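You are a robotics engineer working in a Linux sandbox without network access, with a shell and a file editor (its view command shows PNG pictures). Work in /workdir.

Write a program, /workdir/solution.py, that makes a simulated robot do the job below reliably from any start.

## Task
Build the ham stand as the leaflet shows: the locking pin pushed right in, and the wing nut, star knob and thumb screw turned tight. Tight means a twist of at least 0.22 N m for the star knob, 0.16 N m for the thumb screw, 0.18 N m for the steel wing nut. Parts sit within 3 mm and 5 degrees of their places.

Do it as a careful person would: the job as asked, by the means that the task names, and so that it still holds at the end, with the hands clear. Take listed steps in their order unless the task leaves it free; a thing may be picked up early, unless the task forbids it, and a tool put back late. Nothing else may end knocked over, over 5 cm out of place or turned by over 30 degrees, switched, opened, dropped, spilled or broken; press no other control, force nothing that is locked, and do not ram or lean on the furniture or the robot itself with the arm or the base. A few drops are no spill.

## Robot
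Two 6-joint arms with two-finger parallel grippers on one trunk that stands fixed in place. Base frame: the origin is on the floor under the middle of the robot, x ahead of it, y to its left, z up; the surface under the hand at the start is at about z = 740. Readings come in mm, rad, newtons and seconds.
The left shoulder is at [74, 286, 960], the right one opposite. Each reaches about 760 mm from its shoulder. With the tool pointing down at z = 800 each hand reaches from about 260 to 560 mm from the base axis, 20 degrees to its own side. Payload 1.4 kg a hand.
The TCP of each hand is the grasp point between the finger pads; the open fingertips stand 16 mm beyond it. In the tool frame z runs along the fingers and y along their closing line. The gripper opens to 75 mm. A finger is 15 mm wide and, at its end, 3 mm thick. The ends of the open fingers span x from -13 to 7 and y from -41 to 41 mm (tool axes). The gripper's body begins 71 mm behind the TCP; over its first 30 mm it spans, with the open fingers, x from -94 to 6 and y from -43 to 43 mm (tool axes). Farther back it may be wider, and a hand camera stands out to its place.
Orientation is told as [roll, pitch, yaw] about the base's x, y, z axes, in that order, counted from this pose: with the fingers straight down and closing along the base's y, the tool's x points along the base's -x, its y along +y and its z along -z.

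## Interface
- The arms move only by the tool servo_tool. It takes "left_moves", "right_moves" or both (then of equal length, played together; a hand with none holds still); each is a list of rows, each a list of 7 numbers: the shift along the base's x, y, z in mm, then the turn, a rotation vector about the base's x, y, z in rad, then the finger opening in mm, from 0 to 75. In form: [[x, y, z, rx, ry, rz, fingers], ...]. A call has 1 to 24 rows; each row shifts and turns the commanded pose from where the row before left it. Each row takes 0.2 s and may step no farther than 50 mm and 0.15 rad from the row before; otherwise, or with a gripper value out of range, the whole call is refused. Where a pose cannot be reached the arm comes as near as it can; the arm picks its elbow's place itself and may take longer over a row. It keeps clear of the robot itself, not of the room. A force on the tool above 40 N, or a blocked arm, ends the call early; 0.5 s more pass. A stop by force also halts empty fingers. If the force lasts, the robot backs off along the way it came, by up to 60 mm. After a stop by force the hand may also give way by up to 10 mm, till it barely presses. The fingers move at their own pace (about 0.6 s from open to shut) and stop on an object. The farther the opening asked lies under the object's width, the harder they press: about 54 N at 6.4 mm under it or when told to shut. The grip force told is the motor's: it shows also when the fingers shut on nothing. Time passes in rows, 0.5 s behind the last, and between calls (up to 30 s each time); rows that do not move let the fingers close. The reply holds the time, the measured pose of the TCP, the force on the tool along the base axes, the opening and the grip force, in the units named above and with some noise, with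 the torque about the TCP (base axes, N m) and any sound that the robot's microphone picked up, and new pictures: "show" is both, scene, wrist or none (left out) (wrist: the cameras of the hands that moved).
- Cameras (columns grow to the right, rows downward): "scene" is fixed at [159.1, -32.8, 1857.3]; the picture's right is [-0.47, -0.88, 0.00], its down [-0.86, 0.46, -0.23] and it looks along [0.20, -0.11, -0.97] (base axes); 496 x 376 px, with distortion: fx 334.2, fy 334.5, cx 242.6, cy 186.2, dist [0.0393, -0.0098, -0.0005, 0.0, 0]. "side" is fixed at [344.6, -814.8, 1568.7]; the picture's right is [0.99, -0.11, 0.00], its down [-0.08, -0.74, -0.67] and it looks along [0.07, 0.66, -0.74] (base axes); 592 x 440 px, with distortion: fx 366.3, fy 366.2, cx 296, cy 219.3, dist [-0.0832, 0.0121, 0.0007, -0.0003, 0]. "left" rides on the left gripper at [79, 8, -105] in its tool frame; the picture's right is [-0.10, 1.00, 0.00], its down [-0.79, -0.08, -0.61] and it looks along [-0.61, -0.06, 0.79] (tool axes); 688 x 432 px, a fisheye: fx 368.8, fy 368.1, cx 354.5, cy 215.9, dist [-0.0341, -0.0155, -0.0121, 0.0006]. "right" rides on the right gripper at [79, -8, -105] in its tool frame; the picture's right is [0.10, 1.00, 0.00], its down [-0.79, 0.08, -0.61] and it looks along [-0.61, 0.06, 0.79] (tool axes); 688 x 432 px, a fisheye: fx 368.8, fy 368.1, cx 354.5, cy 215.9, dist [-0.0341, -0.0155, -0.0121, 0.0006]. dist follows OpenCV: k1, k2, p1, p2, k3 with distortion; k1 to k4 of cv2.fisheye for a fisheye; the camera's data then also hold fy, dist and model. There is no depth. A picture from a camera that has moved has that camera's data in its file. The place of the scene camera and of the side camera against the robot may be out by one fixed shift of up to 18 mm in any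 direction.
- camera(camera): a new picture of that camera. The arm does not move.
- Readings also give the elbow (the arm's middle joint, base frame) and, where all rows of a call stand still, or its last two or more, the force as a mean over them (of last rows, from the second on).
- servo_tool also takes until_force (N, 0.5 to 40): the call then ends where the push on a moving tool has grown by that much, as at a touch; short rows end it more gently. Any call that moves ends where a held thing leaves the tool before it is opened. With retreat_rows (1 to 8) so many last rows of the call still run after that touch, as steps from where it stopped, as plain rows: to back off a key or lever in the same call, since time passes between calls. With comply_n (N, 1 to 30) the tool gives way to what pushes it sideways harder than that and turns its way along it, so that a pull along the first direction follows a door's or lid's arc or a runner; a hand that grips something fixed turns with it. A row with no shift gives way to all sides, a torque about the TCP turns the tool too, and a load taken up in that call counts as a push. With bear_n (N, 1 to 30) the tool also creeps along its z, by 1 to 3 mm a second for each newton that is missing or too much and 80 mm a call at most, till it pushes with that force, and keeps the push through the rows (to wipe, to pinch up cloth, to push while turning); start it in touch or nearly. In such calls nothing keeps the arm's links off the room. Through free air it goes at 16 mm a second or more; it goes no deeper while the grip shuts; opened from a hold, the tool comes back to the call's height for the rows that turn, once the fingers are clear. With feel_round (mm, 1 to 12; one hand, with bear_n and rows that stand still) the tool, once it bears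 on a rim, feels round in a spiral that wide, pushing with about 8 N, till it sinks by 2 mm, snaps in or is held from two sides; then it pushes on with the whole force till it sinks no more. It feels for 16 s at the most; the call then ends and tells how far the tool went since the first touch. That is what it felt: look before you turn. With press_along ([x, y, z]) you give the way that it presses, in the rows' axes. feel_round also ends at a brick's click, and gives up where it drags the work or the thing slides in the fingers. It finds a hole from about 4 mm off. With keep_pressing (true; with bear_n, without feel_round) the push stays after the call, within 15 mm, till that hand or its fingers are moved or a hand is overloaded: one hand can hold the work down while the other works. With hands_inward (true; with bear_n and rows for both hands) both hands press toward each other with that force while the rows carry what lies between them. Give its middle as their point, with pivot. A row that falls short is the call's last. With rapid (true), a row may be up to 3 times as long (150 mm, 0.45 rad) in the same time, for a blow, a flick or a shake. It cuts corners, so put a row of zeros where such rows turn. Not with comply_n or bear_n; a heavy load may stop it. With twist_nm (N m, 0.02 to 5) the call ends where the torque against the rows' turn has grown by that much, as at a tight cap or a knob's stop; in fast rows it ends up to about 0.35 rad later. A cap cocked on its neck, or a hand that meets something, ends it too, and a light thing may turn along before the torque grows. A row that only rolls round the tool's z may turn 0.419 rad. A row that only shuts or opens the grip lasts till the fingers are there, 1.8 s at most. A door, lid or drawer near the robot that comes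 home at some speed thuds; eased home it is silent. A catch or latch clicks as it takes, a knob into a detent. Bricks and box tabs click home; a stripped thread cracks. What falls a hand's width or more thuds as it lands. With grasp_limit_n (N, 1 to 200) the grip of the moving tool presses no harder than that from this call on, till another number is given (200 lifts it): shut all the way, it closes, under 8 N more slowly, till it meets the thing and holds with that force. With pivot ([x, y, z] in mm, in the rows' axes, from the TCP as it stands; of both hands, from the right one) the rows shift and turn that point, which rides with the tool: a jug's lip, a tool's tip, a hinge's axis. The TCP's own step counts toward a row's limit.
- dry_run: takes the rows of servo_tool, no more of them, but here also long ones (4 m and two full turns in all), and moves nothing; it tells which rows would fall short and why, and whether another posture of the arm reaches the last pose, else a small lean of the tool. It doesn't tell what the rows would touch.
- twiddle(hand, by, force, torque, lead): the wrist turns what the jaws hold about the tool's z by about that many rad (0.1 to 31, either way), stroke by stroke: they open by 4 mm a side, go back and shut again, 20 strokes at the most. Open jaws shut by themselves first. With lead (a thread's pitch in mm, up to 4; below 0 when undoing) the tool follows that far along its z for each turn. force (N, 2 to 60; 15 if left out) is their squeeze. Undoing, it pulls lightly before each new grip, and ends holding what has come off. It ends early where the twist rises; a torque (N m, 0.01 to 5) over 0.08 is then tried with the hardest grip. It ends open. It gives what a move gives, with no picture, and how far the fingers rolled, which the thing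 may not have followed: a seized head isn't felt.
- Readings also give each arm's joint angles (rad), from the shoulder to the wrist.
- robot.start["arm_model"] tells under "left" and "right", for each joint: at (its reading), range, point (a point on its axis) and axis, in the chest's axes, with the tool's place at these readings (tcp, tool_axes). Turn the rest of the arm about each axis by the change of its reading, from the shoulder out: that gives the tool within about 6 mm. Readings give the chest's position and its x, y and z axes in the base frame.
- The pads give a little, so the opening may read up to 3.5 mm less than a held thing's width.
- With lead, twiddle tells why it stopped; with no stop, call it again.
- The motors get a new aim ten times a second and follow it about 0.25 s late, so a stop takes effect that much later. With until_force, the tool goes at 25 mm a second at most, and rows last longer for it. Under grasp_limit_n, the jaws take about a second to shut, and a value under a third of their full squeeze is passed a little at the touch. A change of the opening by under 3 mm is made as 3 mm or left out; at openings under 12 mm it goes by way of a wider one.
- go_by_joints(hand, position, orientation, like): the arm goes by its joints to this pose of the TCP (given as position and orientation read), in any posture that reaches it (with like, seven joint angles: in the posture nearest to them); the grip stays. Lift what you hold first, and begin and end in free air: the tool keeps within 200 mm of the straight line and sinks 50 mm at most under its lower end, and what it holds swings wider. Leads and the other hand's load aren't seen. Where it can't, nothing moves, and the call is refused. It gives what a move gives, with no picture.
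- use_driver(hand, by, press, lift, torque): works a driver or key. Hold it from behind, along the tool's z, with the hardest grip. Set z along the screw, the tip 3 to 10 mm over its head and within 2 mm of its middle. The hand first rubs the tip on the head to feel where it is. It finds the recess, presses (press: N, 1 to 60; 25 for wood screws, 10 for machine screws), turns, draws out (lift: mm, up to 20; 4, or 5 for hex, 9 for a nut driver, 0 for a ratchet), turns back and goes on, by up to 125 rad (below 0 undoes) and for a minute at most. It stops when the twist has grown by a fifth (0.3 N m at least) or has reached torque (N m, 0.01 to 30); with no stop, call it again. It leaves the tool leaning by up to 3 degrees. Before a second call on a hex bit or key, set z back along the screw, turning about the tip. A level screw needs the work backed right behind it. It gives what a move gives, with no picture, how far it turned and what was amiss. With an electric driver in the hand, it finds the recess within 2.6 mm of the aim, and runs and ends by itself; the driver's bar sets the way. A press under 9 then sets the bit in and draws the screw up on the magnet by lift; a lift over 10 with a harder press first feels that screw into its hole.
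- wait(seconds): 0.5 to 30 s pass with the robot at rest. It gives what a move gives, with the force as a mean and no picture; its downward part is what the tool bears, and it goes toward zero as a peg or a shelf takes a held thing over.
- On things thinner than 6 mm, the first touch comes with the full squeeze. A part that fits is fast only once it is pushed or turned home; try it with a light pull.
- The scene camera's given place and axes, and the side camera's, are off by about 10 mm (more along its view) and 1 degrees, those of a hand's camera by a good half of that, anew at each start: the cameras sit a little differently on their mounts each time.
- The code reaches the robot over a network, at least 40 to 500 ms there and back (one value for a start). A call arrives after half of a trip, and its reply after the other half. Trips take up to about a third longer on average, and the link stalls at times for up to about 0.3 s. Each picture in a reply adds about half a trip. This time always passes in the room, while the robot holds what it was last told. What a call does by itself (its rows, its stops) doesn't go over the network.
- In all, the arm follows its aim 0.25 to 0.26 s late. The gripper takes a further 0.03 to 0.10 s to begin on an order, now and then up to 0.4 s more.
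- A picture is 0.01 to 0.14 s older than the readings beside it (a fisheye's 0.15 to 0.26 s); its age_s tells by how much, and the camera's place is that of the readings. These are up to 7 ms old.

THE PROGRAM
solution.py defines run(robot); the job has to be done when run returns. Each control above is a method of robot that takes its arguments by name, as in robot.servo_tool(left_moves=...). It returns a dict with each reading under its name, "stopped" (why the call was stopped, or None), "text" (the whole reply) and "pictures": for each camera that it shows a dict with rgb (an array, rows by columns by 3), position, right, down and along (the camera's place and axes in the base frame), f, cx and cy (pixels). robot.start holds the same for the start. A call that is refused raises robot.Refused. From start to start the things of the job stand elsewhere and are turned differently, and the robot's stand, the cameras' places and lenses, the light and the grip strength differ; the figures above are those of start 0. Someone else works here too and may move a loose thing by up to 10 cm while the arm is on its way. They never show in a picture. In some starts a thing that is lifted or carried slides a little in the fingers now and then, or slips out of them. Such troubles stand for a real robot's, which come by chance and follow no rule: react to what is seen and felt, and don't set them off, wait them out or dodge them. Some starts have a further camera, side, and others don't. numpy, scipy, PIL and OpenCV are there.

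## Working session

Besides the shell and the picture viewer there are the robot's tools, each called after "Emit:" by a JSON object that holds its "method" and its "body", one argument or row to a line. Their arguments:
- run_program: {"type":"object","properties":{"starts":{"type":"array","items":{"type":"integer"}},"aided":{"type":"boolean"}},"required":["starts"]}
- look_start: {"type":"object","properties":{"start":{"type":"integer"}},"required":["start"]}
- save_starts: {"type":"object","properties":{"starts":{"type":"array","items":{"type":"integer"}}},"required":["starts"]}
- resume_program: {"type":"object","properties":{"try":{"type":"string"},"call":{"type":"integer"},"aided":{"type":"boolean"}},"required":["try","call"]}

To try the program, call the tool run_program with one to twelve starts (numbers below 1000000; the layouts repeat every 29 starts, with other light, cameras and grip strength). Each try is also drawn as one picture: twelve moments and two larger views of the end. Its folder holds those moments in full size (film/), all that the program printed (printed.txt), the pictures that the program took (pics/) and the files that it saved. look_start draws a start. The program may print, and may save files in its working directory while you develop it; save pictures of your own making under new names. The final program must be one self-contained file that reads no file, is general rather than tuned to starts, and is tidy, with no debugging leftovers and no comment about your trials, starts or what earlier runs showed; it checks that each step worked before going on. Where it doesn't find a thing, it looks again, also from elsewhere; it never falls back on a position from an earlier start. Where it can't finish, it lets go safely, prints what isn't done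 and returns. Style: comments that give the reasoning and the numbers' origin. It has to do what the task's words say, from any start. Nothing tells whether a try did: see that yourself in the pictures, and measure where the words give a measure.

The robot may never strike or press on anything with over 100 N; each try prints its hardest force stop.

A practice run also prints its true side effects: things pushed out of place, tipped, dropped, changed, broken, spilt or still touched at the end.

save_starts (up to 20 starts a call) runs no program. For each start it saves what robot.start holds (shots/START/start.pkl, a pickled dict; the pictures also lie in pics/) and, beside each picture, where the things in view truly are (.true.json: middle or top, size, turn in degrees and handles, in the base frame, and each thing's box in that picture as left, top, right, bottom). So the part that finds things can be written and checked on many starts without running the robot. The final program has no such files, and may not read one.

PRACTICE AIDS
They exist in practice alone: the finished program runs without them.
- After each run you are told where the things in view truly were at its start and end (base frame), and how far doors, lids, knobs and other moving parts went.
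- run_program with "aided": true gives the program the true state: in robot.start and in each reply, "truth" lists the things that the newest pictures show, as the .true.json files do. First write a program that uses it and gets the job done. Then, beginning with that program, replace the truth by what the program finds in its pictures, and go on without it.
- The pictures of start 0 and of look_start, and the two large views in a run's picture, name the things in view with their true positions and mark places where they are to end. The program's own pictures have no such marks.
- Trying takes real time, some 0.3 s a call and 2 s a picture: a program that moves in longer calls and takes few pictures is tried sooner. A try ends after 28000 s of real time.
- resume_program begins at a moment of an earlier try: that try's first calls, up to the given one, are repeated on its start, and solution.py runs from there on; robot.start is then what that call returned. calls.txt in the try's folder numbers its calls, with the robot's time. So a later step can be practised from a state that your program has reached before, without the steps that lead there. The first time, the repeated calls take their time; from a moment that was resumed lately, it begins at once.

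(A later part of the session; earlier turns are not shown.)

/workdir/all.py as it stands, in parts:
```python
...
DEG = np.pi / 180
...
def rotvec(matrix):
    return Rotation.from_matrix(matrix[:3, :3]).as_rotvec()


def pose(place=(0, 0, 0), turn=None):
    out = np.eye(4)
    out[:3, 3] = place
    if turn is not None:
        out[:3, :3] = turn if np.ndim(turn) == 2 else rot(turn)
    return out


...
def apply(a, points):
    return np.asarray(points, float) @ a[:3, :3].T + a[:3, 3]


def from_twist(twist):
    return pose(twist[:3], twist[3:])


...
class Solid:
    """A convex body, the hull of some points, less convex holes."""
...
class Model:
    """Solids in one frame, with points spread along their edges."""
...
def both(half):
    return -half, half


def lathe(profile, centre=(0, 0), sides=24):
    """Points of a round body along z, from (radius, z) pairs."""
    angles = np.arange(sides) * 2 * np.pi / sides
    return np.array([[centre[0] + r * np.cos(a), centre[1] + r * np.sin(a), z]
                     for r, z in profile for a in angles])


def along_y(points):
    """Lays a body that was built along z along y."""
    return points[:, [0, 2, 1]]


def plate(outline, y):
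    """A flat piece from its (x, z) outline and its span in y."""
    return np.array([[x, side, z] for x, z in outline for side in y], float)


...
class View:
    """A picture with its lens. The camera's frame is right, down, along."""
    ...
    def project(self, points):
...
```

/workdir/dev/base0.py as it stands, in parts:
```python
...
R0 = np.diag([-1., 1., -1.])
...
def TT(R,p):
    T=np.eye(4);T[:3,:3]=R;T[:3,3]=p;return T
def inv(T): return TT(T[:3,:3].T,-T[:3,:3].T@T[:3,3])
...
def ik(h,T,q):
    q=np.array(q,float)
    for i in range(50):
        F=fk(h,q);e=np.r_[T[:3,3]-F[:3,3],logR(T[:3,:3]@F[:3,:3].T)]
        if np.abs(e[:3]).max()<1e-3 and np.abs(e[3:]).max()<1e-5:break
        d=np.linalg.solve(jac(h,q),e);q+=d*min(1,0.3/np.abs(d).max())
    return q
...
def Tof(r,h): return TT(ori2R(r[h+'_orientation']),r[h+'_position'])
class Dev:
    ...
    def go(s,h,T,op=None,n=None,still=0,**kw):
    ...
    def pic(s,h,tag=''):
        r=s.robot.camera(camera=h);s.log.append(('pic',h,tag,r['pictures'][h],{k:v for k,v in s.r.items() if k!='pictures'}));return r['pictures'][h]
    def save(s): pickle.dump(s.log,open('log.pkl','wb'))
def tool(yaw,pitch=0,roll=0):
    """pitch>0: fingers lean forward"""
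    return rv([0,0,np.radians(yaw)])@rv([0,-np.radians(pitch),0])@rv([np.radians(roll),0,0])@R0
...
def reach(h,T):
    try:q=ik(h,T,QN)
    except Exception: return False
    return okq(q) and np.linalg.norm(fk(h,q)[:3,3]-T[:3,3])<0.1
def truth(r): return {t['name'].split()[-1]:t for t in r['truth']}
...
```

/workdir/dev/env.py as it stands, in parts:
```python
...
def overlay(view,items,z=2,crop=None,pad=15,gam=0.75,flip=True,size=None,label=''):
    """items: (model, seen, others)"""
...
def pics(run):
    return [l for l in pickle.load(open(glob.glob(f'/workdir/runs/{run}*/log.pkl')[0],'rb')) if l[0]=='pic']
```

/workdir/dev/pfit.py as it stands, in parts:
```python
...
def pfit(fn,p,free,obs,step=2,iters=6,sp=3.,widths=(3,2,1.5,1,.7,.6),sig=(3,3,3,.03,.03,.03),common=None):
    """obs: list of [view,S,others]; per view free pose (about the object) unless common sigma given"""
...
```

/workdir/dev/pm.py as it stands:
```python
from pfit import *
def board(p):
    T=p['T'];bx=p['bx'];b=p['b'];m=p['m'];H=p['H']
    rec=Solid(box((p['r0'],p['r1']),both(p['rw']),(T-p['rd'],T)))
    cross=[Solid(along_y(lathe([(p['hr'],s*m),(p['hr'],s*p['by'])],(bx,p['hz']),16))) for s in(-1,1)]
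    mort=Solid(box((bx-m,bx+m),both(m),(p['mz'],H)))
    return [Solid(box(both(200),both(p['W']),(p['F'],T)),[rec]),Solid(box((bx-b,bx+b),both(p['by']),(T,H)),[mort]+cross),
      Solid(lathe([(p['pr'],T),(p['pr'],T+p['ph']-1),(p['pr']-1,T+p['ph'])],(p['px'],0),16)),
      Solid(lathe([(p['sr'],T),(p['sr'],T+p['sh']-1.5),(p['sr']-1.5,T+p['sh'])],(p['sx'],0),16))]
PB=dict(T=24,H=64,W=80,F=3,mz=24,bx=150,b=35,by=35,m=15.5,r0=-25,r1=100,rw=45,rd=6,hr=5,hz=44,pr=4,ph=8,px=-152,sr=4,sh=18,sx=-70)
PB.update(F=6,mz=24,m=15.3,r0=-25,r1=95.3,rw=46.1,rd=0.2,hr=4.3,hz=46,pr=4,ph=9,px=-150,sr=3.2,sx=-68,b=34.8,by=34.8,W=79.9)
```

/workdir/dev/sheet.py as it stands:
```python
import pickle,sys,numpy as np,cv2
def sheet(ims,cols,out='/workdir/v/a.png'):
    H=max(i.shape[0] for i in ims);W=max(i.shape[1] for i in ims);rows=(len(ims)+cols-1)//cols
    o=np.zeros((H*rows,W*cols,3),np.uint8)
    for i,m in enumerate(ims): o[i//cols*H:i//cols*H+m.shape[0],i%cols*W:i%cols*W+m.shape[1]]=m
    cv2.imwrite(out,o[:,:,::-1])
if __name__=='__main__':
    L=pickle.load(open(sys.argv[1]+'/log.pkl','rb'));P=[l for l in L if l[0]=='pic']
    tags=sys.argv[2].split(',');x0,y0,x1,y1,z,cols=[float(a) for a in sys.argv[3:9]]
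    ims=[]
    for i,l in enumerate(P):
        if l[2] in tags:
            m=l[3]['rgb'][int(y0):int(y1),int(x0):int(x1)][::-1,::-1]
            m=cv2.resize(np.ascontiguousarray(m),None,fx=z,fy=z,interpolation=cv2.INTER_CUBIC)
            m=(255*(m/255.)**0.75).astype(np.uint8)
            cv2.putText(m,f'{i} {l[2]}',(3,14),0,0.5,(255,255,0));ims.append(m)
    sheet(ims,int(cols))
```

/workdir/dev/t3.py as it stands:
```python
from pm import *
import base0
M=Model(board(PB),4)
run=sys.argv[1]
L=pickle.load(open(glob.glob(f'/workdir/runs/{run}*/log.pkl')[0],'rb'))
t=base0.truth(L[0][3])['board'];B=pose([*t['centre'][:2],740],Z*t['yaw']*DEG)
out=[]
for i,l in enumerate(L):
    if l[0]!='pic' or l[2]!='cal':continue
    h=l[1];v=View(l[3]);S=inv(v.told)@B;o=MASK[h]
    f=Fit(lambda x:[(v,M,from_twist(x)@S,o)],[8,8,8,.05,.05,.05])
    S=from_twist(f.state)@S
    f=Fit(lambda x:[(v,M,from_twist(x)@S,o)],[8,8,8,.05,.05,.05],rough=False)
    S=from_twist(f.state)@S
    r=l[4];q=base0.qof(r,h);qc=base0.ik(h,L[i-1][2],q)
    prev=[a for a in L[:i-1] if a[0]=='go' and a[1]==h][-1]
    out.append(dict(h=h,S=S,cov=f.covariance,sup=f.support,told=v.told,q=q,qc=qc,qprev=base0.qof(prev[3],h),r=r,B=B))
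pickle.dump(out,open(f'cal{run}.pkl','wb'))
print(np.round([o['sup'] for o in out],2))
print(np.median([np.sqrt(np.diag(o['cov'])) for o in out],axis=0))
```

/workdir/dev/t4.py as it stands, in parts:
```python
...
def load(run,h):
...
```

```bash
cd /workdir/dev; python3 t3.py 009 | tail -1; cat > t6.py <<'EOF'
from t4 import *
h='right';D,Mo=load('009',h)
Mo2=Mo@from_twist([2.1,0,-4,-.009,-.001,-.0045])
q0=None
for i,o in enumerate(D):
    qp=base0.ik(h,base0.Tof(o['r'],h),o['q'])
    qv=base0.ik(h,o['B']@inv(o['S'])@inv(Mo2),o['q'])
    if q0 is None:
        q0=o['qc'];dv=qv-o['qq'];S0=o['S'];C0=o['told']
    # rotation-only comparision: pointing error of board centre
    c=apply(o['S'],[70,0,24]);c2=apply(inv(o['told'])@C0@S0,[70,0,24])
    print(i,'cmd',((o['qc']-q0)*1e3).round().astype(int),'cam',((o['qq']-q0)*1e3).round(1),'q-cam',((o['q']-o['qq'])*1e3).round().astype(int),'pos-cam',((qp-o['qq'])*1e3).round().astype(int),'dpt',(c-c2).round(1),'rot',(rotvec(o['S']@inv(inv(o['told'])@C0@S0))*1e3).round().astype(int))
EOF
python3 t6.py
```

```text
[0.34  0.42  0.149 0.002 0.001 0.001]
right 66 told mount [-0.476 -0.069  0.378 -0.    -0.002  0.002] [0.182 0.157 0.14  0.001 0.001 0.001]
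0 cmd [0 0 0 0 0 0] cam [  7.7 -14.1  18.    6.1  -5.2  11.4] q-cam [-1  0  1  0  0  0] pos-cam [ 0 -1  2 -1 -1  0] dpt [-0.  0.  0.] rot [0 0 0]
1 cmd [0 0 0 0 0 0] cam [  7.4 -14.   17.6   6.1  -5.2  11.1] q-cam [-1  0  2  0  0 -1] pos-cam [ 0 -1  2 -1 -1  1] dpt [ 0.  -0.1  0. ] rot [1 0 1]
2 cmd [0 0 0 0 0 0] cam [  7.4 -14.1  17.7   5.9  -5.1  11.2] q-cam [-1  0  2  0  0 -1] pos-cam [ 0  0  1  0 -1  1] dpt [ 0.1 -0.1 -0.1] rot [0 0 0]
3 cmd [0 0 0 0 0 0] cam [  7.3 -14.   17.    6.2  -5.1  11.2] q-cam [-1  0  0  0  0 -1] pos-cam [ 0  0  1 -1 -1  0] dpt [ 0.1 -0.  -0.1] rot [0 0 0]
4 cmd [0 0 0 0 0 0] cam [  7.  -13.8  16.6   6.2  -5.   11. ] q-cam [ 0  0  1  0  0 -1] pos-cam [ 0  0  1  0 -1  0] dpt [ 0.  -0.  -0.1] rot [1 0 1]
5 cmd [0 0 0 0 0 0] cam [  7.  -13.5  16.    6.2  -5.1  11. ] q-cam [ 0  0  1  0  0 -1] pos-cam [ 0  0  1  0 -1  0] dpt [ 0.2  0.1 -0.1] rot [ 1 -1  0]
6 cmd [8 0 0 0 0 0] cam [  9.  -13.7  15.4   6.2  -5.6  11.3] q-cam [ 0  0  0  0  1 -1] pos-cam [ 0  0  1 -1  0  0] dpt [1.3 0.1 0. ] rot [ 0  1 -1]
7 cmd [16  0  0  0  0  0] cam [ 12.9 -12.8  14.2   6.4  -6.1  10.6] q-cam [-1 -1  1 -1  1 -1] pos-cam [ 0 -1  1  0  0 -2] dpt [3.1 0.4 0.5] rot [ 1  4 -3]
8 cmd [24  0  0  0  0  0] cam [ 17.6 -13.   13.9   5.5  -5.8  10.3] q-cam [-1 -1 -1  0  1  0] pos-cam [-1 -1  0  0  0 -1] dpt [3.2 0.2 0.5] rot [ 1  5 -4]
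9 cmd [32  0  0  0  0  0] cam [ 25.  -13.8  14.1   5.5  -6.2   8.8] q-cam [-1  0 -1  0 -1  0] pos-cam [ 0  0 -1  0  0  0] dpt [3.4 0.2 0.4] rot [ 1  5 -4]
10 cmd [24  0  0  0  0  0] cam [ 23.4 -12.9  12.9   5.7  -6.2   8.4] q-cam [-1 -1  0  0  1  1] pos-cam [ 0  0 -1  1  0 -1] dpt [ 2.7 -0.   0.4] rot [ 1  4 -2]
11 cmd [16  0  0  0  0  0] cam [ 19.4 -12.6  12.3   5.5  -5.9   8.5] q-cam [-1  0  0  0  1  0] pos-cam [ 0 -2  2 -1 -1  0] dpt [ 0.9 -0.4  0.1] rot [1 1 1]
12 cmd [8 0 0 0 0 0] cam [ 16.9 -11.8  10.8   5.9  -5.7   7.6] q-cam [ 0 -1  2  0  1  1] pos-cam [ 0 -1  1  0 -1  0] dpt [ 0.4 -0.4  0.1] rot [1 1 1]
13 cmd [0 0 0 0 0 0] cam [  8.1 -11.9  10.3   5.9  -5.6   8.3] q-cam [ 1 -1  2  0  1  1] pos-cam [ 1 -2  2  0  1  1] dpt [ 0.3 -0.1 -0.1] rot [1 0 1]
14 cmd [-8  0  0  0  0  0] cam [  0.4 -12.6  11.6   4.7  -5.3   8.1] q-cam [-1  0 -1  1  0  1] pos-cam [ 0  2 -3  2  0 -1] dpt [ 0.1 -0.1 -0.1] rot [0 0 1]
15 cmd [-16   0   0   0   0   0] cam [ -6.9 -12.6  11.1   4.2  -5.3   8.3] q-cam [ 0  0 -1  0  0  1] pos-cam [0 0 0 0 1 1] dpt [ 0.3  0.1 -0.1] rot [0 0 1]
16 cmd [-8  0  0  0  0  0] cam [ -5.5 -12.6  11.    4.1  -5.4   7.9] q-cam [ 0  0 -1  0  1  1] pos-cam [ 0  0 -1  1  1  1] dpt [ 1.   0.3 -0.1] rot [ 0  1 -1]
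17 cmd [0 0 0 0 0 0] cam [ -1.4 -12.7  11.    0.6  -5.4   8.4] q-cam [-1  0 -1  0  1  1] pos-cam [0 0 0 0 0 0] dpt [2.8 0.8 0.2] rot [ 0  3 -3]
18 cmd [ 0 15  0  0  0  0] cam [-1.1 -0.1 10.   2.8 -4.8  8.2] q-cam [ 1 -1  0 -1  0  1] pos-cam [ 0  1 -1  0  0  0] dpt [ 2.8 -0.2 -0.1] rot [ 3  3 -3]
19 cmd [ 0 30  0  0  0  0] cam [-1.4 10.2 10.3  2.1 -4.9  7.7] q-cam [-1  0  0  0  0  1] pos-cam [ 0  0  1 -1 -1  0] dpt [ 2.5 -0.3 -0. ] rot [ 3  3 -3]
20 cmd [ 0 45  0  0  0  0] cam [-1.  23.1 11.   0.4 -4.9  7.9] q-cam [ 1 -1 -1  0  0  1] pos-cam [ 0 -1  1 -1  1  0] dpt [ 2.6 -0.4  0.2] rot [ 3  2 -3]
21 cmd [ 0 60  0  0  0  0] cam [-1.7 39.7  8.7  2.8 -5.3  7.2] q-cam [ 0 -1  2 -1  0  2] pos-cam [ 1 -1  1 -1  0  1] dpt [ 2.2 -0.8  0. ] rot [ 3  2 -3]
22 cmd [ 0 45  0  0  0  0] cam [-1.7 39.2  7.9  3.3 -4.9  7.1] q-cam [ 1 -1  0 -1  0  2] pos-cam [0 0 0 0 0 1] dpt [ 2.  -0.5 -0.2] rot [ 3  2 -3]
23 cmd [ 0 30  0  0  0  0] cam [-0.9 37.1  8.9  3.4 -5.2  7.9] q-cam [ 1 -1 -1  0  0  1] pos-cam [ 0  1 -2  1  0  1] dpt [ 2.5 -0.3 -0.7] rot [ 2  2 -3]
24 cmd [ 0 15  0  0  0  0] cam [-1.1 36.   8.6  3.9 -5.3  7.6] q-cam [1 0 0 0 1 1] pos-cam [0 0 0 0 0 1] dpt [ 2.5 -0.2 -1. ] rot [ 2  2 -3]
25 cmd [0 0 0 0 0 0] cam [-0.9 27.   7.5  2.9 -5.1  7.7] q-cam [ 1  0 -1 -1  0  1] pos-cam [ 0  1 -1  1 -1  1] dpt [ 2.4  0.7 -0.9] rot [ 0  2 -3]
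26 cmd [  0 -15   0   0   0   0] cam [-0.7 13.5  7.   4.  -4.8  7.8] q-cam [ 1  0 -1  0  0  1] pos-cam [-1  0  0 -1 -1  0] dpt [ 2.6  0.7 -1.2] rot [ 1  2 -3]
27 cmd [  0 -30   0   0   0   0] cam [-1.  -0.1  6.2  3.  -4.8  7.7] q-cam [ 1 -1  0 -1  0 -1] pos-cam [ 0  1 -1  1  1  0] dpt [ 2.5  1.2 -0.9] rot [ 0  2 -3]
28 cmd [  0 -15   0   0   0   0] cam [-0.6  0.3  6.2  2.2 -4.4  7.6] q-cam [ 0 -1  0  0  1  1] pos-cam [ 0 -1  1 -2  0  0] dpt [ 2.4  1.  -0.6] rot [ 0  3 -4]
29 cmd [0 0 0 0 0 0] cam [-0.4  1.6  5.3  3.6 -4.8  7.7] q-cam [ 0  0  1 -2  0 -1] pos-cam [-1  0  1 -1 -1 -1] dpt [ 2.7  0.3 -0.5] rot [ 2  3 -3]
30 cmd [ 0  0  0 20  0  0] cam [ 0.4  1.5  5.  10.4 -4.4  8.1] q-cam [-1  0  0 -2  0 -1] pos-cam [-1  0  1 -1  0 -1] dpt [ 3.1 -0.3 -0.8] rot [ 4  3 -3]
31 cmd [ 0  0  0 40  0  0] cam [ 0.5  1.4  5.8 30.3 -4.3  7.6] q-cam [-1  0 -1  0  0 -1] pos-cam [ 1  0 -1  1  1  1] dpt [ 3.1 -0.9 -0.9] rot [ 5  3 -3]
32 cmd [ 0  0  0 60  0  0] cam [ 0.2  0.9  5.9 48.2 -4.1  7.3] q-cam [ 0  0 -1  0  0  0] pos-cam [ 0  0 -1  1  0  1] dpt [ 2.7 -1.2 -1.1] rot [ 5  2 -3]
33 cmd [ 0  0  0 80  0  0] cam [ 0.3  1.2  5.8 67.5 -4.4  7.6] q-cam [ 0  0 -1  1  1 -1] pos-cam [ 0  0 -1  1  1  0] dpt [ 2.8 -1.6 -1. ] rot [ 5  2 -2]
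34 cmd [ 0  0  0 60  0  0] cam [-0.1  1.5  4.5 63.2 -4.6  7. ] q-cam [0 0 1 1 0 0] pos-cam [0 0 0 0 0 1] dpt [ 2.4 -0.3 -0.4] rot [ 1  1 -3]
35 cmd [ 0  0  0 40  0  0] cam [-0.1  1.   4.7 47.6 -4.7  7.3] q-cam [0 0 1 0 0 0] pos-cam [0 0 0 0 0 0] dpt [ 2.3  0.  -0.4] rot [ 1  2 -3]
36 cmd [ 0  0  0 20  0  0] cam [-0.9  1.3  4.3 33.7 -4.9  6.9] q-cam [1 0 1 0 0 0] pos-cam [1 0 0 0 0 0] dpt [ 2.2  0.3 -0.2] rot [ 1  1 -2]
37 cmd [0 0 0 0 0 0] cam [ 0.3  1.   4.5 13.7 -4.3  7.4] q-cam [0 0 1 1 0 0] pos-cam [ 0  2 -2  2  0  0] dpt [ 2.4  0.6 -0. ] rot [ 0  3 -3]
38 cmd [  0   0   0 -20   0   0] cam [ 0.8  0.9  4.3 -6.6 -4.2  7.4] q-cam [ 1  0  1  0  0 -1] pos-cam [0 0 0 0 1 1] dpt [ 2.6  0.9 -0.1] rot [ 0  3 -4]
39 cmd [  0   0   0 -40   0   0] cam [  1.    0.7   5.3 -29.7  -3.9   7.8] q-cam [ 1  1 -2  1  0 -1] pos-cam [ 0  0  0 -1  0  0] dpt [2.8 1.1 0.1] rot [ 0  3 -4]
40 cmd [  0   0   0 -20   0   0] cam [  0.2   1.    3.7 -25.5  -4.3   6.7] q-cam [0 0 0 0 1 0] pos-cam [ 0  1 -1  0 -1  0] dpt [ 2.8  0.3 -0.6] rot [ 3  4 -3]
41 cmd [0 0 0 0 0 0] cam [  0.5   0.6   4.3 -14.8  -4.1   7.2] q-cam [-1  1 -1  0  0  0] pos-cam [ 0  0 -1  1  1  0] dpt [ 2.8  0.  -0.7] rot [ 3  4 -3]
42 cmd [ 0  0  0  0 20  0] cam [ 0.   1.3  2.9 -8.9 11.4  6.9] q-cam [ 0  0  0 -1 -1  0] pos-cam [0 0 0 0 0 0] dpt [ 2.1  0.1 -0.8] rot [ 3  3 -3]
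43 cmd [ 0  0  0  0 40  0] cam [ 0.4  0.1  4.4 -9.6 31.6  7.4] q-cam [-1  1 -1 -1  0  0] pos-cam [ 0  1 -1  1 -1  0] dpt [ 2.1  0.1 -1. ] rot [ 3  3 -3]
44 cmd [ 0  0  0  0 60  0] cam [ 0.7  1.2  3.5 -8.7 52.4  7.5] q-cam [-1  0  0  1  0 -1] pos-cam [-1 -1  1 -1  0 -1] dpt [ 2.   0.4 -0.6] rot [ 2  2 -3]
45 cmd [ 0  0  0  0 80  0] cam [ 1.3  1.3  2.4 -7.8 72.6  7.5] q-cam [ 1  0  1  0 -1 -1] pos-cam [ 0  1 -1  1  0  0] dpt [ 2.   0.7 -0.7] rot [ 1  2 -4]
46 cmd [ 0  0  0  0 60  0] cam [-0.3  1.2  3.9 -9.6 67.6  6.6] q-cam [ 0  0 -1  1  1  0] pos-cam [ 0  0 -1  1  0  0] dpt [ 2.3  0.7 -0.4] rot [ 1  4 -1]
47 cmd [ 0  0  0  0 40  0] cam [ 0.6  0.3  4.7 -9.6 52.   7.1] q-cam [-1 -1 -1  1  0  0] pos-cam [ 0  1 -2  1  0  0] dpt [ 2.8  0.7 -0.5] rot [ 0  5 -1]
48 cmd [ 0  0  0  0 20  0] cam [ 0.4  0.5  3.8 -8.4 31.1  6.3] q-cam [ 1 -1 -1  0  0  1] pos-cam [1 0 0 0 1 0] dpt [ 3.   0.5 -0.5] rot [ 1  5 -1]
49 cmd [0 0 0 0 0 0] cam [ 1.2  1.6  2.7 -7.9 13.2  6.6] q-cam [1 0 1 0 1 0] pos-cam [ 1 -1  2 -1  0  0] dpt [ 3.4  0.4 -0.2] rot [ 2  6 -1]
50 cmd [  0   0   0   0 -20   0] cam [ 1.4  1.1  3.2 -8.4 -6.7  7.1] q-cam [ 0 -2  0  0  0  0] pos-cam [-1  0  0  1 -1 -1] dpt [ 3.6  0.4 -0.1] rot [ 1  6 -1]
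51 cmd [  0   0   0   0 -40   0] cam [  1.7   0.    4.2  -7.9 -24.6   6.8] q-cam [ 0  1 -1  0  0  0] pos-cam [ 0  0  0  0 -1  0] dpt [ 4.1  0.2 -0.4] rot [ 2  6 -1]
52 cmd [  0   0   0   0 -20   0] cam [  1.3   0.9   2.6  -6.5 -21.7   6.6] q-cam [ 1  0  1  0 -1  0] pos-cam [ 0  1 -1  1  0  0] dpt [ 3.  -0.  -0.6] rot [ 4  4 -3]
53 cmd [0 0 0 0 0 0] cam [ 0.8  1.3  2.4 -6.2 -7.8  6.5] q-cam [ 1  0  1  0 -1  0] pos-cam [ 0  0 -1  2  0 -1] dpt [ 2.4 -0.2 -0.6] rot [ 4  3 -3]
54 cmd [ 0  0  0  0  0 20] cam [-0.   1.2  2.2 -5.6 -8.1  7.8] q-cam [ 0  0  1 -1 -1  1] pos-cam [ 0  1 -1  0  1  0] dpt [ 2.1 -0.4 -0.7] rot [ 3  2 -1]
55 cmd [ 0  0  0  0  0 40] cam [-0.6  1.2  3.1 -6.7 -6.9 29.5] q-cam [-2  0  0  0  0  0] pos-cam [-1  1 -2  1  0 -1] dpt [ 1.7 -0.7 -0.6] rot [3 2 0]
56 cmd [ 0  0  0  0  0 60] cam [ 0.2  1.7  0.5 -4.2 -7.2 47.1] q-cam [ 0  0  1 -1  0  0] pos-cam [-1 -2  3 -1  0 -1] dpt [ 2.  -0.3 -0.8] rot [3 2 0]
57 cmd [ 0  0  0  0  0 80] cam [ 0.4  1.4  1.6 -3.9 -7.1 66.9] q-cam [-1  0  0  1  0 -1] pos-cam [ 0 -1  2 -1  0 -1] dpt [ 2.2 -0.5 -0.6] rot [ 3  2 -1]
58 cmd [ 0  0  0  0  0 60] cam [ 1.1  1.1  2.  -5.4 -4.9 65.2] q-cam [ 1  0 -1  0  0 -1] pos-cam [ 0 -2  3 -2  0  1] dpt [ 2.2 -0.1 -0.4] rot [ 2  3 -3]
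59 cmd [ 0  0  0  0  0 40] cam [ 0.3  1.1  1.4 -3.3 -5.3 50.1] q-cam [0 0 0 0 1 1] pos-cam [ 0  0 -1  1 -1 -1] dpt [ 2.1 -0.5 -0.8] rot [ 3  3 -2]
60 cmd [ 0  0  0  0  0 20] cam [ 0.5  1.2  1.  -0.1 -5.3 35.4] q-cam [-1  0  0  1  1 -1] pos-cam [-1  0  1  0  1 -1] dpt [ 2.2 -0.5 -0.7] rot [ 3  3 -2]
61 cmd [0 0 0 0 0 0] cam [ 0.5 -0.4  3.1 -3.3 -5.4 12.3] q-cam [-1  2 -2  0  1  0] pos-cam [ 0  1 -2  1  0  0] dpt [ 2.2  0.3 -0.5] rot [ 1  3 -2]
62 cmd [  0   0   0   0   0 -20] cam [-0.8  1.7  0.  -1.5 -5.2 -7.7] q-cam [1 0 1 0 0 1] pos-cam [ 0 -2  3 -2  0  0] dpt [ 1.5  0.4 -0.1] rot [ 1  2 -2]
63 cmd [  0   0   0   0   0 -40] cam [  1.4   0.9   1.   -1.2  -3.1 -28.5] q-cam [ 0  0  0  0 -1  0] pos-cam [0 0 1 0 0 0] dpt [ 2.4  0.4 -0.2] rot [ 2  3 -4]
64 cmd [  0   0   0   0   0 -20] cam [ -1.    0.8   0.8  -0.4  -4.5 -26.9] q-cam [ 1  1 -2  1  0  1] pos-cam [ 0  0 -1  0  0  0] dpt [ 1.8  0.  -0.6] rot [2 1 0]
65 cmd [0 0 0 0 0 0] cam [ -0.1   0.8  -0.   -1.5  -4.1 -10. ] q-cam [ 0 -1 -1  0  0 -1] pos-cam [ 1  1 -1  1  1  1] dpt [ 1.9  0.8 -0.3] rot [ 0  1 -1]
```

```bash
cd /workdir/dev; cat > t7.py <<'EOF'
from env import *
P=pics('007')
def cr(i,cx,cy,w,h,z):
    m=P[i][3]['rgb'][::-1,::-1][cy-h//2:cy+h//2,cx-w//2:cx+w//2]
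    m=cv2.resize(np.ascontiguousarray(m),None,fx=z,fy=z,interpolation=cv2.INTER_CUBIC);return (255*(m/255.)**.7).astype(np.uint8)
ox=688-520;oy=432-330
sheet([cr(8,ox+118,oy+120,96,80,5),cr(9,ox+150,oy+110,96,80,5),cr(11,ox+165,oy+213,96,80,5),cr(20,ox+178,oy+210,96,80,5),
 cr(17,ox+140,oy+168,96,80,5),cr(41,128+178,52+275,120,100,4),cr(40,128+250,52+325,120,100,4),cr(16,ox+175,oy+215,120,100,4)],4)
EOF
python3 t7.py
```

```text
(no output)
```

View /workdir/v/a.png

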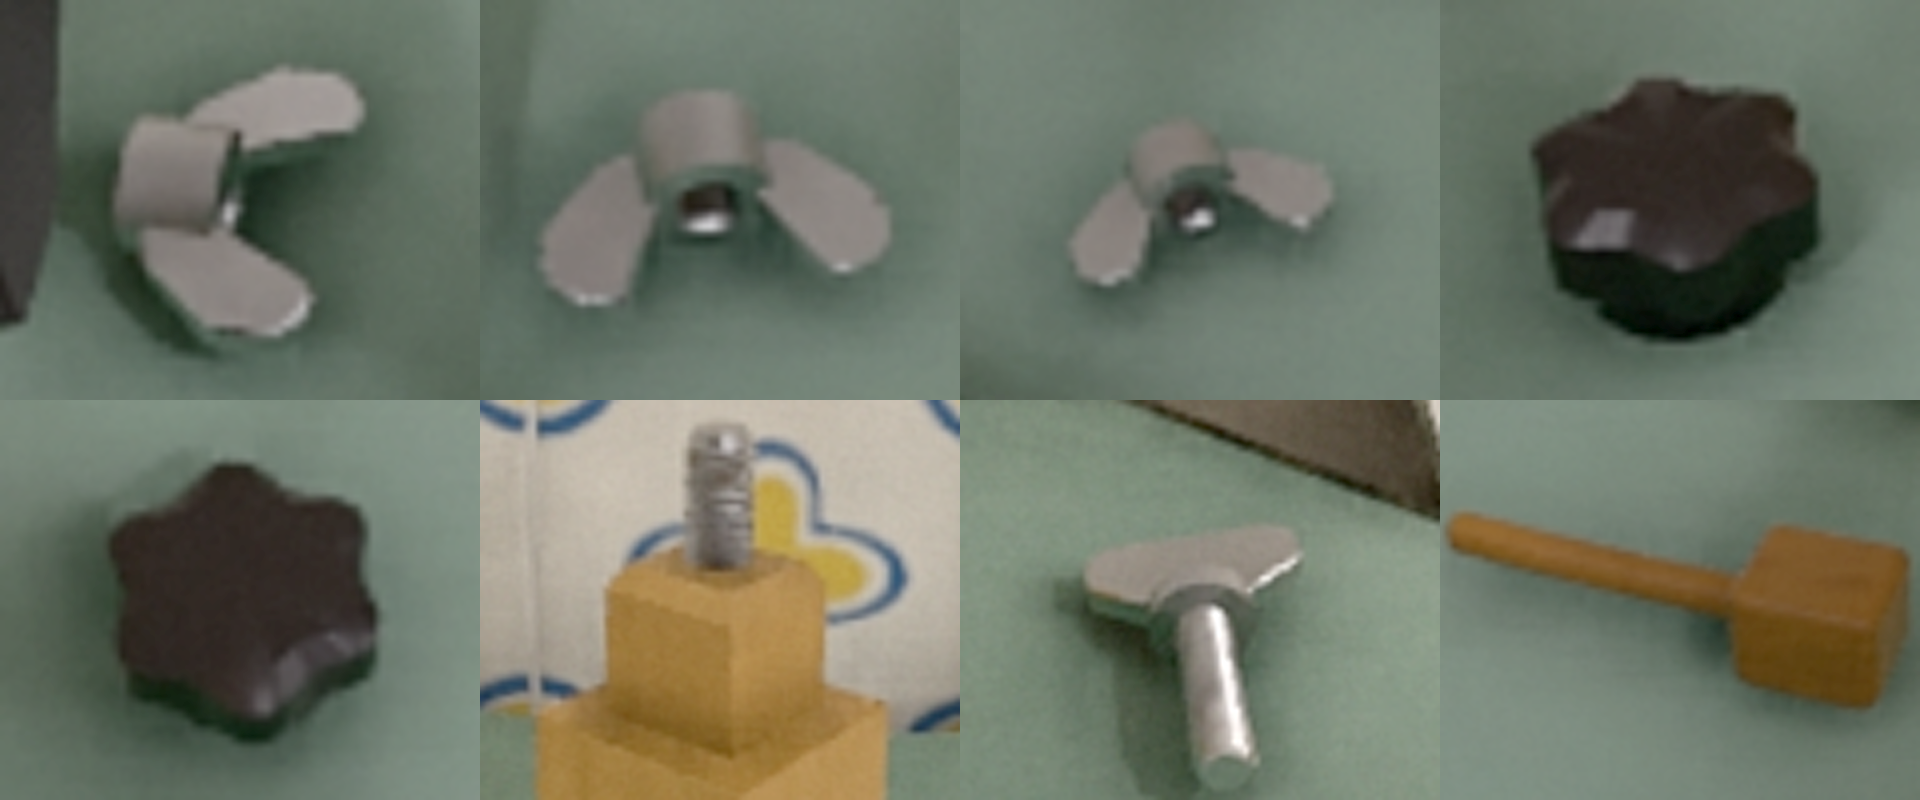

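```bash
cd /workdir; cat dev/base0.py > solution.py; cat >> solution.py <<'EOF'
def run(robot):
    D=Dev(robot);tr=truth(robot.start)
    def view(h,tag,c,yaw,pitch,off,high=850):
        R=tool(yaw,pitch);T=TT(R,np.array(c)-R@np.array(off))
        if not reach(h,T): print('no',tag,yaw,pitch);return
        U=D.cmd[h].copy();U[2,3]=max(U[2,3],high);D.go(h,U)
        U=T.copy();U[2,3]=max(U[2,3],high);D.go(h,U)
        D.go(h,T,still=2);D.pic(h,tag)
    D.go('right',TT(R0,[260,-380,950]))
    for n in('nut','screw'):
        for yaw,p in((0,-15),(60,-10),(-60,-15),(-120,0),(-30,20),(10,25)):
            view('left',n,tr[n]['centre'],yaw,p,[35,0,30] if p<=0 else [25,0,22],high=850)
    D.go('left',TT(R0,[330,200,980]));D.go('left',TT(R0,[300,380,980]))
    for n in('knob','pin'):
        for yaw,p in((0,-15),(-70,-10),(70,0),(0,30),(-40,30)):
            view('right',n,tr[n]['centre'],yaw,p,[40,0,38] if p<=0 else [25,0,30],high=850)
    D.save()
EOF
```

```text
(no output)
```

Emit:
{"method": "run_program", "body": {
  "starts": [1],
  "aided": true
}}

```text
start 1: the program ran to its end; ended at 122 s after 75 calls; force stops 0; side effects: none; picture: runs/010_start1/film.png
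truly, at the start (base frame, mm): stand board middle [565.0, -37.0, 772.0], turned -84.0 degrees; spiked rest middle [446.0, 319.0, 765.0], turned 180.0 degrees; upright middle [607.0, 456.0, 832.0], turned 177.0 degrees; locking pin middle [401.0, -278.0, 751.0], turned 104.0 degrees; wooden arm middle [532.0, -366.0, 750.0], turned 179.0 degrees; hoof ring middle [631.0, 286.0, 818.0], turned -109.0 degrees; steel wing nut middle [373.0, -13.0, 747.0], turned -46.0 degrees; star knob middle [489.0, -432.0, 751.0], turned -95.0 degrees; thumb screw middle [403.0, 143.0, 748.0], turned -71.0 degrees; pine holder middle [633.0, 290.0, 762.0], turned -109.0 degrees
truly, at the end (base frame, mm): stand board middle [565.0, -37.0, 772.0], turned -84.0 degrees; spiked rest middle [446.0, 319.0, 765.0], turned 180.0 degrees; upright middle [607.0, 456.0, 832.0], turned 177.0 degrees; locking pin middle [401.0, -278.0, 751.0], turned 104.0 degrees; wooden arm middle [532.0, -366.0, 750.0], turned 179.0 degrees; hoof ring middle [631.0, 286.0, 818.0], turned -109.0 degrees; steel wing nut middle [373.0, -13.0, 747.0], turned -46.0 degrees; star knob middle [489.0, -432.0, 751.0], turned -95.0 degrees; thumb screw middle [403.0, 143.0, 748.0], turned -71.0 degrees; pine holder middle [633.0, 290.0, 762.0], turned -109.0 degrees
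no nut 0 -15
no nut -60 -15
no knob 0 -15
no knob -70 -10
```

```bash
cd /workdir/dev; cat >> env.py <<'EOF'
def rectify(view,S,xr,yr,z=8,grid=5,label=''):
    "plane z=0 of the frame S (in camera)"
    u,v=np.meshgrid(np.arange(xr[0],xr[1],1/z),np.arange(yr[1],yr[0],-1/z))
    px=view.project(apply(S,np.dstack([u,v,0*u]))).astype(np.float32)
    m=cv2.remap(view.rgb,px[...,0],px[...,1],cv2.INTER_CUBIC);m=(255*(m/255.)**.7).astype(np.uint8)
    for x in range(int(np.ceil(xr[0]/grid))*grid,xr[1],grid):
        for y in range(int(np.ceil(yr[0]/grid))*grid,yr[1],grid):
            cv2.circle(m,(int((x-xr[0])*z),int((yr[1]-y)*z)),1,(255,0,0) if x==0 or y==0 else (0,0,255),-1)
    cv2.putText(m,str(label),(3,14),0,0.5,(255,255,0));return m
def truepose(run,name):
    L=pickle.load(open(glob.glob(f'/workdir/runs/{run}*/log.pkl')[0],'rb'))
    for l in L:
        for t in l[-1]['truth']:
            if t['name'].endswith(name): return pose(t['centre'],Z*t['yaw']*DEG)
EOF
cat > t8.py <<'EOF'
from env import *
P=pics('010');ims=[]
for i,l in enumerate(P):
    if l[2] in('nut','screw'):
        v=View(l[3]);T=truepose('010',l[2])
        ims.append(rectify(v,inv(v.told)@T,(-32,32),(-45,45) if l[2]=='screw' else (-30,30),5,label=i))
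sheet(ims,6)
EOF
python3 t8.py
```

```text
(no output)
```

View /workdir/v/a.png

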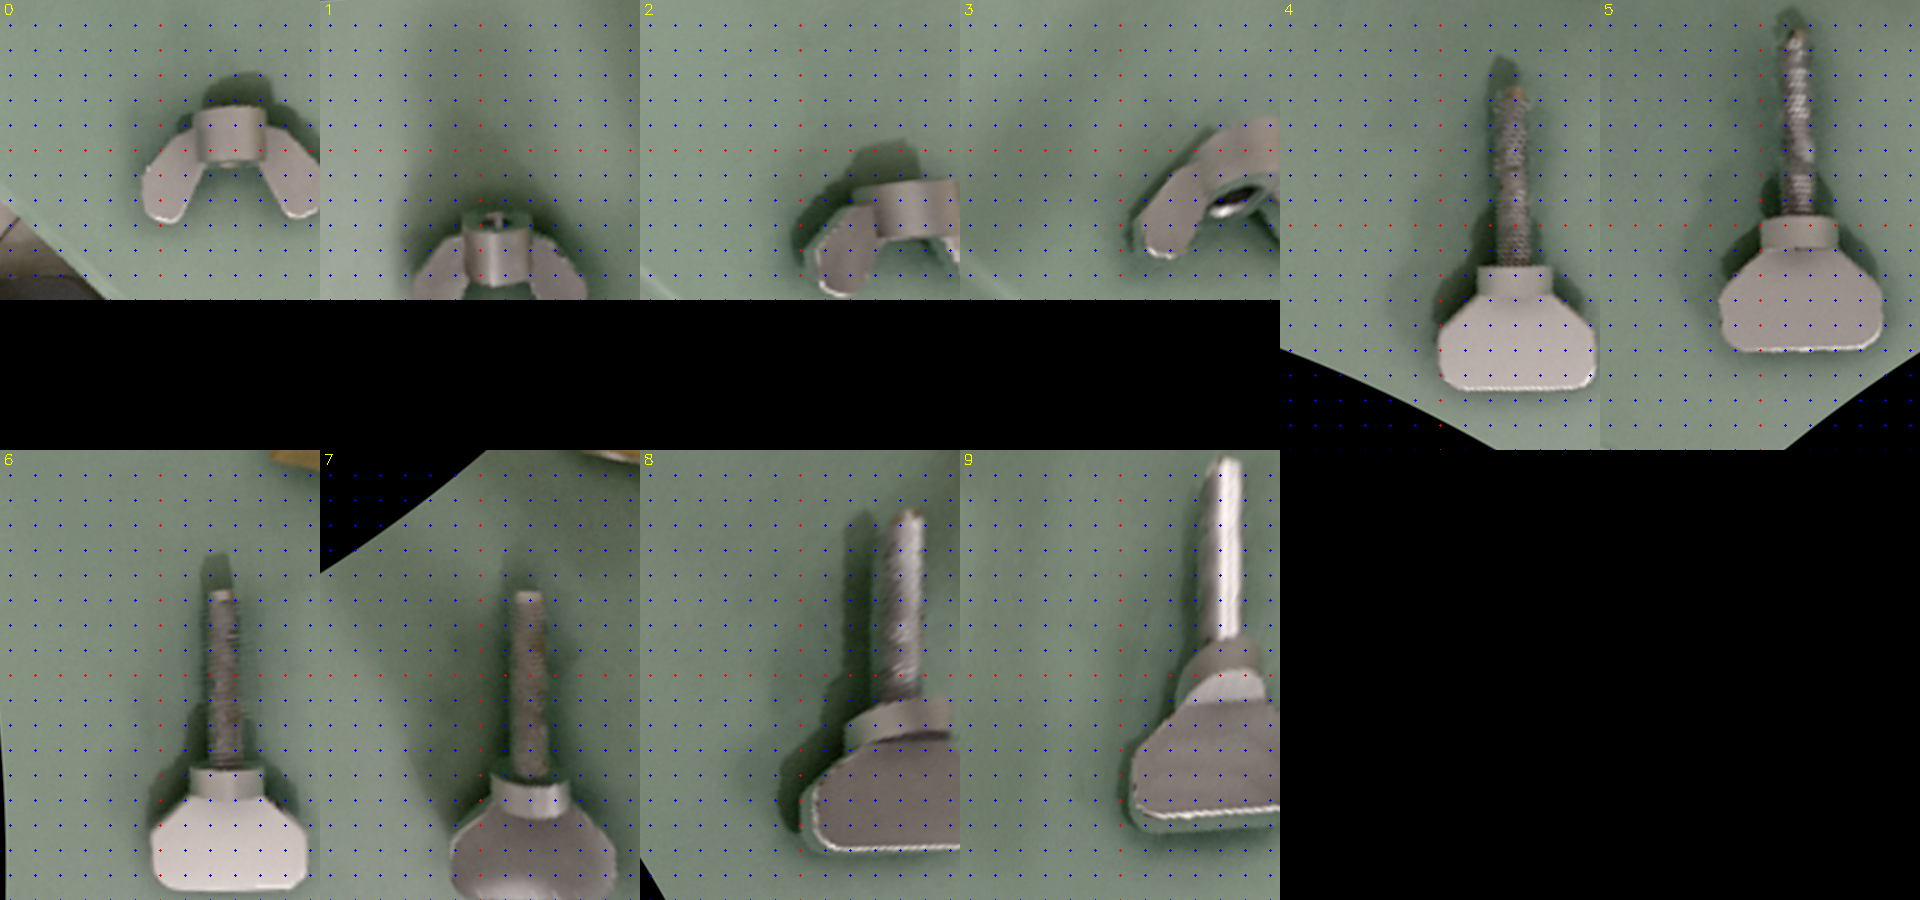

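```bash
cd /workdir/dev; cat >> pm.py <<'EOF'
def mir(o): return [(-x,z) for x,z in o]
def nut(p):
    o=[(p['a0'],p['z0']),(p['x1'],p['z1']),(18,p['z2']),(p['x3'],p['z3']),(p['x4'],21),(p['x5'],p['z5']),(p['a0'],p['z6'])]
    return [Solid(lathe([(p['r0'],0),(p['r1'],p['h'])],sides=20),[Solid(lathe([(p['hr'],0),(p['hr'],p['h'])],sides=12))]),Solid(plate(o,both(p['t']))),Solid(plate(mir(o),both(p['t'])))]
PN=dict(a0=5.5,z0=2,x1=12,z1=6,z2=14,x3=17.3,z3=18.5,x4=14,x5=11,z5=19.5,z6=9,r0=7,r1=6.5,h=10,hr=3.2,t=1.7)
def screw(p):
    o=[(p['x0'],p['c1']),(17,p['z1']),(17,p['z2']),(p['x3'],p['z3']),(p['x4'],65)]
    return [Solid(lathe([(p['r']-.8,0),(p['r'],1),(p['r'],p['c0'])],sides=16)),Solid(lathe([(p['R'],p['c0']),(p['R'],p['c1'])],sides=20)),Solid(plate(o+mir(o),both(p['t'])))]
PS=dict(x0=7,c0=38,c1=44,z1=54,z2=60,x3=15.5,z3=63.3,x4=12,r=3.5,R=8,t=2.5)
def knob(p):
    S=[Solid(lathe([(p['r'],0),(p['r'],p['z0'])]))]
    def ring(a,z,k):
        return [[k*r*np.cos(a+s*b),k*r*np.sin(a+s*b),z] for r,b in((p['R'],4*DEG),(p['R1'],13*DEG),(p['R2'],30*DEG)) for s in(-1,1)]
    for i in range(6):
        a=i*60*DEG
        S.append(Solid(ring(a,p['z0'],1)+ring(a,p['z1'],1)+ring(a,p['H'],p['k']/20)+[[-3*np.cos(a),-3*np.sin(a),p['z0']],[-3*np.cos(a),-3*np.sin(a),p['H']]]))
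    return S
PK=dict(r=14,z0=10,z1=20,H=23,R=20,R1=18.7,R2=16.3,k=17)
def pin(p):
    return [Solid(box(both(p['w']),(-p['l'],0),both(p['w']))),Solid(along_y(lathe([(p['r'],0),(p['r'],p['L']-p['c']),(p['r2'],p['L'])],sides=16)))]
PP=dict(w=10.8,l=22,r=4,L=64,c=3,r2=2.8)
def arm(p):
    return [Solid(box((p['e']-130,p['e']),both(p['w']),(0,p['h'])),[Solid(box(both(p['a']),both(p['a']),(0,p['h']))),Solid(box((-p['d']-p['b'],-p['d']+p['b']),both(p['b']),(0,p['h'])))])]
PA=dict(e=22,w=20,h=20,a=9.3,b=7.3,d=85)
def upright(p):
    return [Solid(box(both(p['w']),both(p['w']),(0,p['h'])),[Solid(along_y(lathe([(p['hr'],-p['w']),(p['hr'],p['w'])],(0,p['hz']),16)))]),
      Solid(np.vstack([box(both(p['t']),both(p['t']),(p['h'],p['h1']-p['c'])),box(both(p['t']-p['c']),both(p['t']-p['c']),(p['h1'],))])),
      Solid(lathe([(p['r'],p['h1']),(p['r'],184),(p['r']-1,185)],sides=16))]
PU=dict(w=15,h=150,hr=4.3,hz=22,t=9,h1=169,c=2,r=3.5)
def rest(p):
    w=p['w'];t=p['t'];x0=p['x0']
    S=[Solid(box((x0,x0+130),both(w),(0,t)),[Solid(lathe([(p['h1'],0),(p['h1'],t)],sides=16)),Solid(lathe([(p['h2'],0),(p['h2'],t)],(p['d'],0),16))])]
    for s in(-1,1):
        S.append(Solid(box((x0,p['fx']),(s*(w-t),s*w),(t,p['fz']))))
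        S.append(Solid([[x,s*(y-k*t*.7),z+k*t*.7] for k in(0,1) for x,y,z in((x0,w,p['wz']),(p['wx'],w,p['wz']),(p['tx0'],p['ty'],p['tz']),(p['tx1'],p['ty'],p['tz']))]))
    for x in(p['s0'],p['s1']):
        S.append(Solid(lathe([(p['sr'],t),(p['sr'],p['sz']),(.3,p['sh'])],(x,0),10)))
    return S
PR=dict(w=20,t=2.5,x0=-30,h1=4.3,h2=3.8,d=82,fx=45,fz=14,wz=13,wx=22,tx0=-22,tx1=13,ty=58,tz=48,s0=-18,s1=18,sr=2.2,sz=18,sh=25)
def alx(P): return P[:,[2,0,1]]
def ring(p):
    c=p['c'];w=p['w'];b=p['b']
    return [Solid(alx(lathe([(p['R'],-w),(p['R'],w)],(0,c),48)),[Solid(alx(lathe([(p['r'],-w),(p['r'],w)],(0,c),48)))]),
      Solid(box(both(b),both(p['by']),(c+p['R']-1.5,p['H'])),[Solid(lathe([(p['hr'],p['H']-10),(p['hr'],p['H'])],sides=16))]),
      Solid(box(both(p['f']),both(p['fy']),(0,c-p['R']+1))),Solid(box(both(p['g']),both(p['g']),(-19,0)))]
PG=dict(c=39,w=11,R=35.5,r=31.5,b=10,by=10,H=86,hr=3.8,f=10,fy=10,g=7)
def holder(p):
    return [Solid(box(both(95),both(p['w']),(0,p['h'])),[Solid(box((p['x']-p['a'],p['x']+p['a']),both(p['a']),(5,p['h']))),Solid(lathe([(p['r'],7),(p['r'],p['h'])],(p['sx'],0),16))])]
PH=dict(w=40,h=45,x=-60,a=15.5,r=4.5,sx=70)
EOF
cat > t9.py <<'EOF'
from pm import *
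RX=pose(turn=X*90*DEG)
def getobs(run,tag,name,fn,p,offs,step=1.5,idx=None,sig=[12,12,12,.05,.05,.05],extra=[]):
    P=pics(run);obs=[];M=Model(fn(p),step)
    for i,l in enumerate(P):
        if (l[2]==tag if idx is None else i in idx):
            v=View(l[3]);o=MASK[l[1]];best=None
            for off in offs:
                S=inv(v.told)@truepose(run,name)@off
                # coarse: shift only
                for d in ([0,0],[12,0],[-12,0],[0,12],[0,-12]):
                    S0=pose([*d,0])@S
                    f=Fit(lambda x:[(v,M,S0@from_twist(x),o)],[7,7,7,.03,.03,.03]);S1=S0@from_twist(f.state)
                    if best is None or f.support>best[0]:best=(f.support,S1)
            print(i,round(best[0],2),end='; ');obs.append([v,best[1],o])
    return obs
def show(fn,p,obs,size=(320,300),cols=6,step=1.5):
    M=Model(fn(p),step);return [overlay(v,[(M,S,o)],size=size) for v,S,o in obs]
FZ=pose(turn=Z*np.pi)
if __name__=='__main__':
    O={}
    O['nut']=getobs('010','nut','nut',nut,PN,[RX@pose([0,0,-10.5])])+getobs('007','nut','nut',nut,PN,[RX@pose([0,0,-10.5])],idx=[8,9,11])
    O['screw']=getobs('010','screw','screw',screw,PS,[RX@pose([0,0,-32.5])])
    O['knob']=getobs('010','knob','knob',knob,PK,[pose([0,0,-11.5])])+getobs('007','knob','knob',knob,PK,[pose([0,0,-11.5])])
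    O['pin']=getobs('010','pin','pin',pin,PP,[pose([0,-21,0]),FZ@pose([0,-21,0])])+getobs('007','pin','pin',pin,PP,[pose([0,-21,0]),FZ@pose([0,-21,0])],idx=[13,15,16])
    O['arm']=getobs('007','arm','arm',arm,PA,[pose([43,0,-10]),FZ@pose([43,0,-10])])
    O['rest']=getobs('007','rest','rest',rest,PR,[pose([-35,0,-25]),FZ@pose([-35,0,-25])])
    O['ring']=getobs('007','ring','ring',ring,PG,[pose([0,0,-33])],idx=[33,34,35,36,37])
    O['holder']=getobs('007','ring','holder',holder,PH,[pose([0,0,-22])],idx=[33,34,35,36,37],step=3)
    O['upright']=getobs('007','upright','upright',upright,PU,[pose([0,0,-92]),pose([0,0,-92],Z*np.pi/2)])
    pickle.dump(O,open('obs.pkl','wb'))
    for n,fn,p,free in(('nut',nut,PN,None),('screw',screw,PS,None),('knob',knob,PK,[k for k in PK if k!='R']),('pin',pin,PP,[k for k in PP if k!='L'])):
        print();print(n,end=' ');p.update(pfit(fn,p,free or list(p),O[n],1.5,sp=1.,widths=(2,1.5,1,.8,.7,.6)))
    sheet(sum([show(fn,p,O[n])[:6] for n,fn,p in(('nut',nut,PN),('screw',screw,PS),('knob',knob,PK),('pin',pin,PP))],[]),6)
EOF
time python3 t9.py
```

```text
0 0.4; 1 0.41; 2 0.21; 3 0.14; 8 0.38; 9 0.4; 11 0.41; 4 0.52; 5 0.5; 6 0.46; 7 0.49; 8 0.51; 9 0.57; 10 0.17; 11 0.17; 12 0.19; 17 0.19; 18 0.19; 19 0.2; 20 0.22; 13 0.7; 14 0.71; 15 0.73; 16 0.68; 17 0.59; 13 0.68; 15 0.59; 16 0.66; 21 0.68; 22 0.64; 23 0.73; 24 0.71; 25 0.78; 26 0.44; 27 0.44; 28 0.5; 29 0.46; 30 0.43; 31 0.48; 32 0.49; 33 0.6; 34 0.53; 35 0.5; 36 0.57; 37 0.53; 33 0.67; 34 0.58; 35 0.57; 36 0.7; 37 0.64; 41 0.58; 42 0.59; 43 0.7; 44 0.7; 
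nut support 0.535 rms 0.359 a0=4.77(0.46), z0=1.01(0.37), x1=11.19(0.36), z1=3.84(0.33), z2=12.01(0.24), x3=17.18(0.22), z3=18.80(0.30), x4=13.54(0.40), x5=10.24(0.18), z5=20.50(0.28), z6=9.72(0.88), r0=6.78(0.16), r1=6.56(0.13), h=10.04(0.12), hr=2.44(0.20), t=0.01(0.08)

screw support 0.62 rms 0.4 x0=8.64(0.16), c0=37.79(0.11), c1=44.08(0.10), z1=52.02(0.16), z2=60.78(0.31), x3=15.46(0.23), z3=63.32(0.26), x4=12.23(0.44), r=3.67(0.05), R=8.26(0.07), t=1.98(0.09)

knob support 0.207 rms 0.449 r=13.93(0.37), z0=7.54(0.45), z1=15.86(0.54), H=21.56(0.40), R1=19.53(0.12), R2=16.90(0.12), k=17.66(0.11)

pin support 0.71 rms 0.338 w=10.51(0.05), l=23.44(0.13), r=3.99(0.03), c=1.71(0.18), r2=2.25(0.20)
real	0m58.528s
user	1m31.464s
sys	0m15.597s
```

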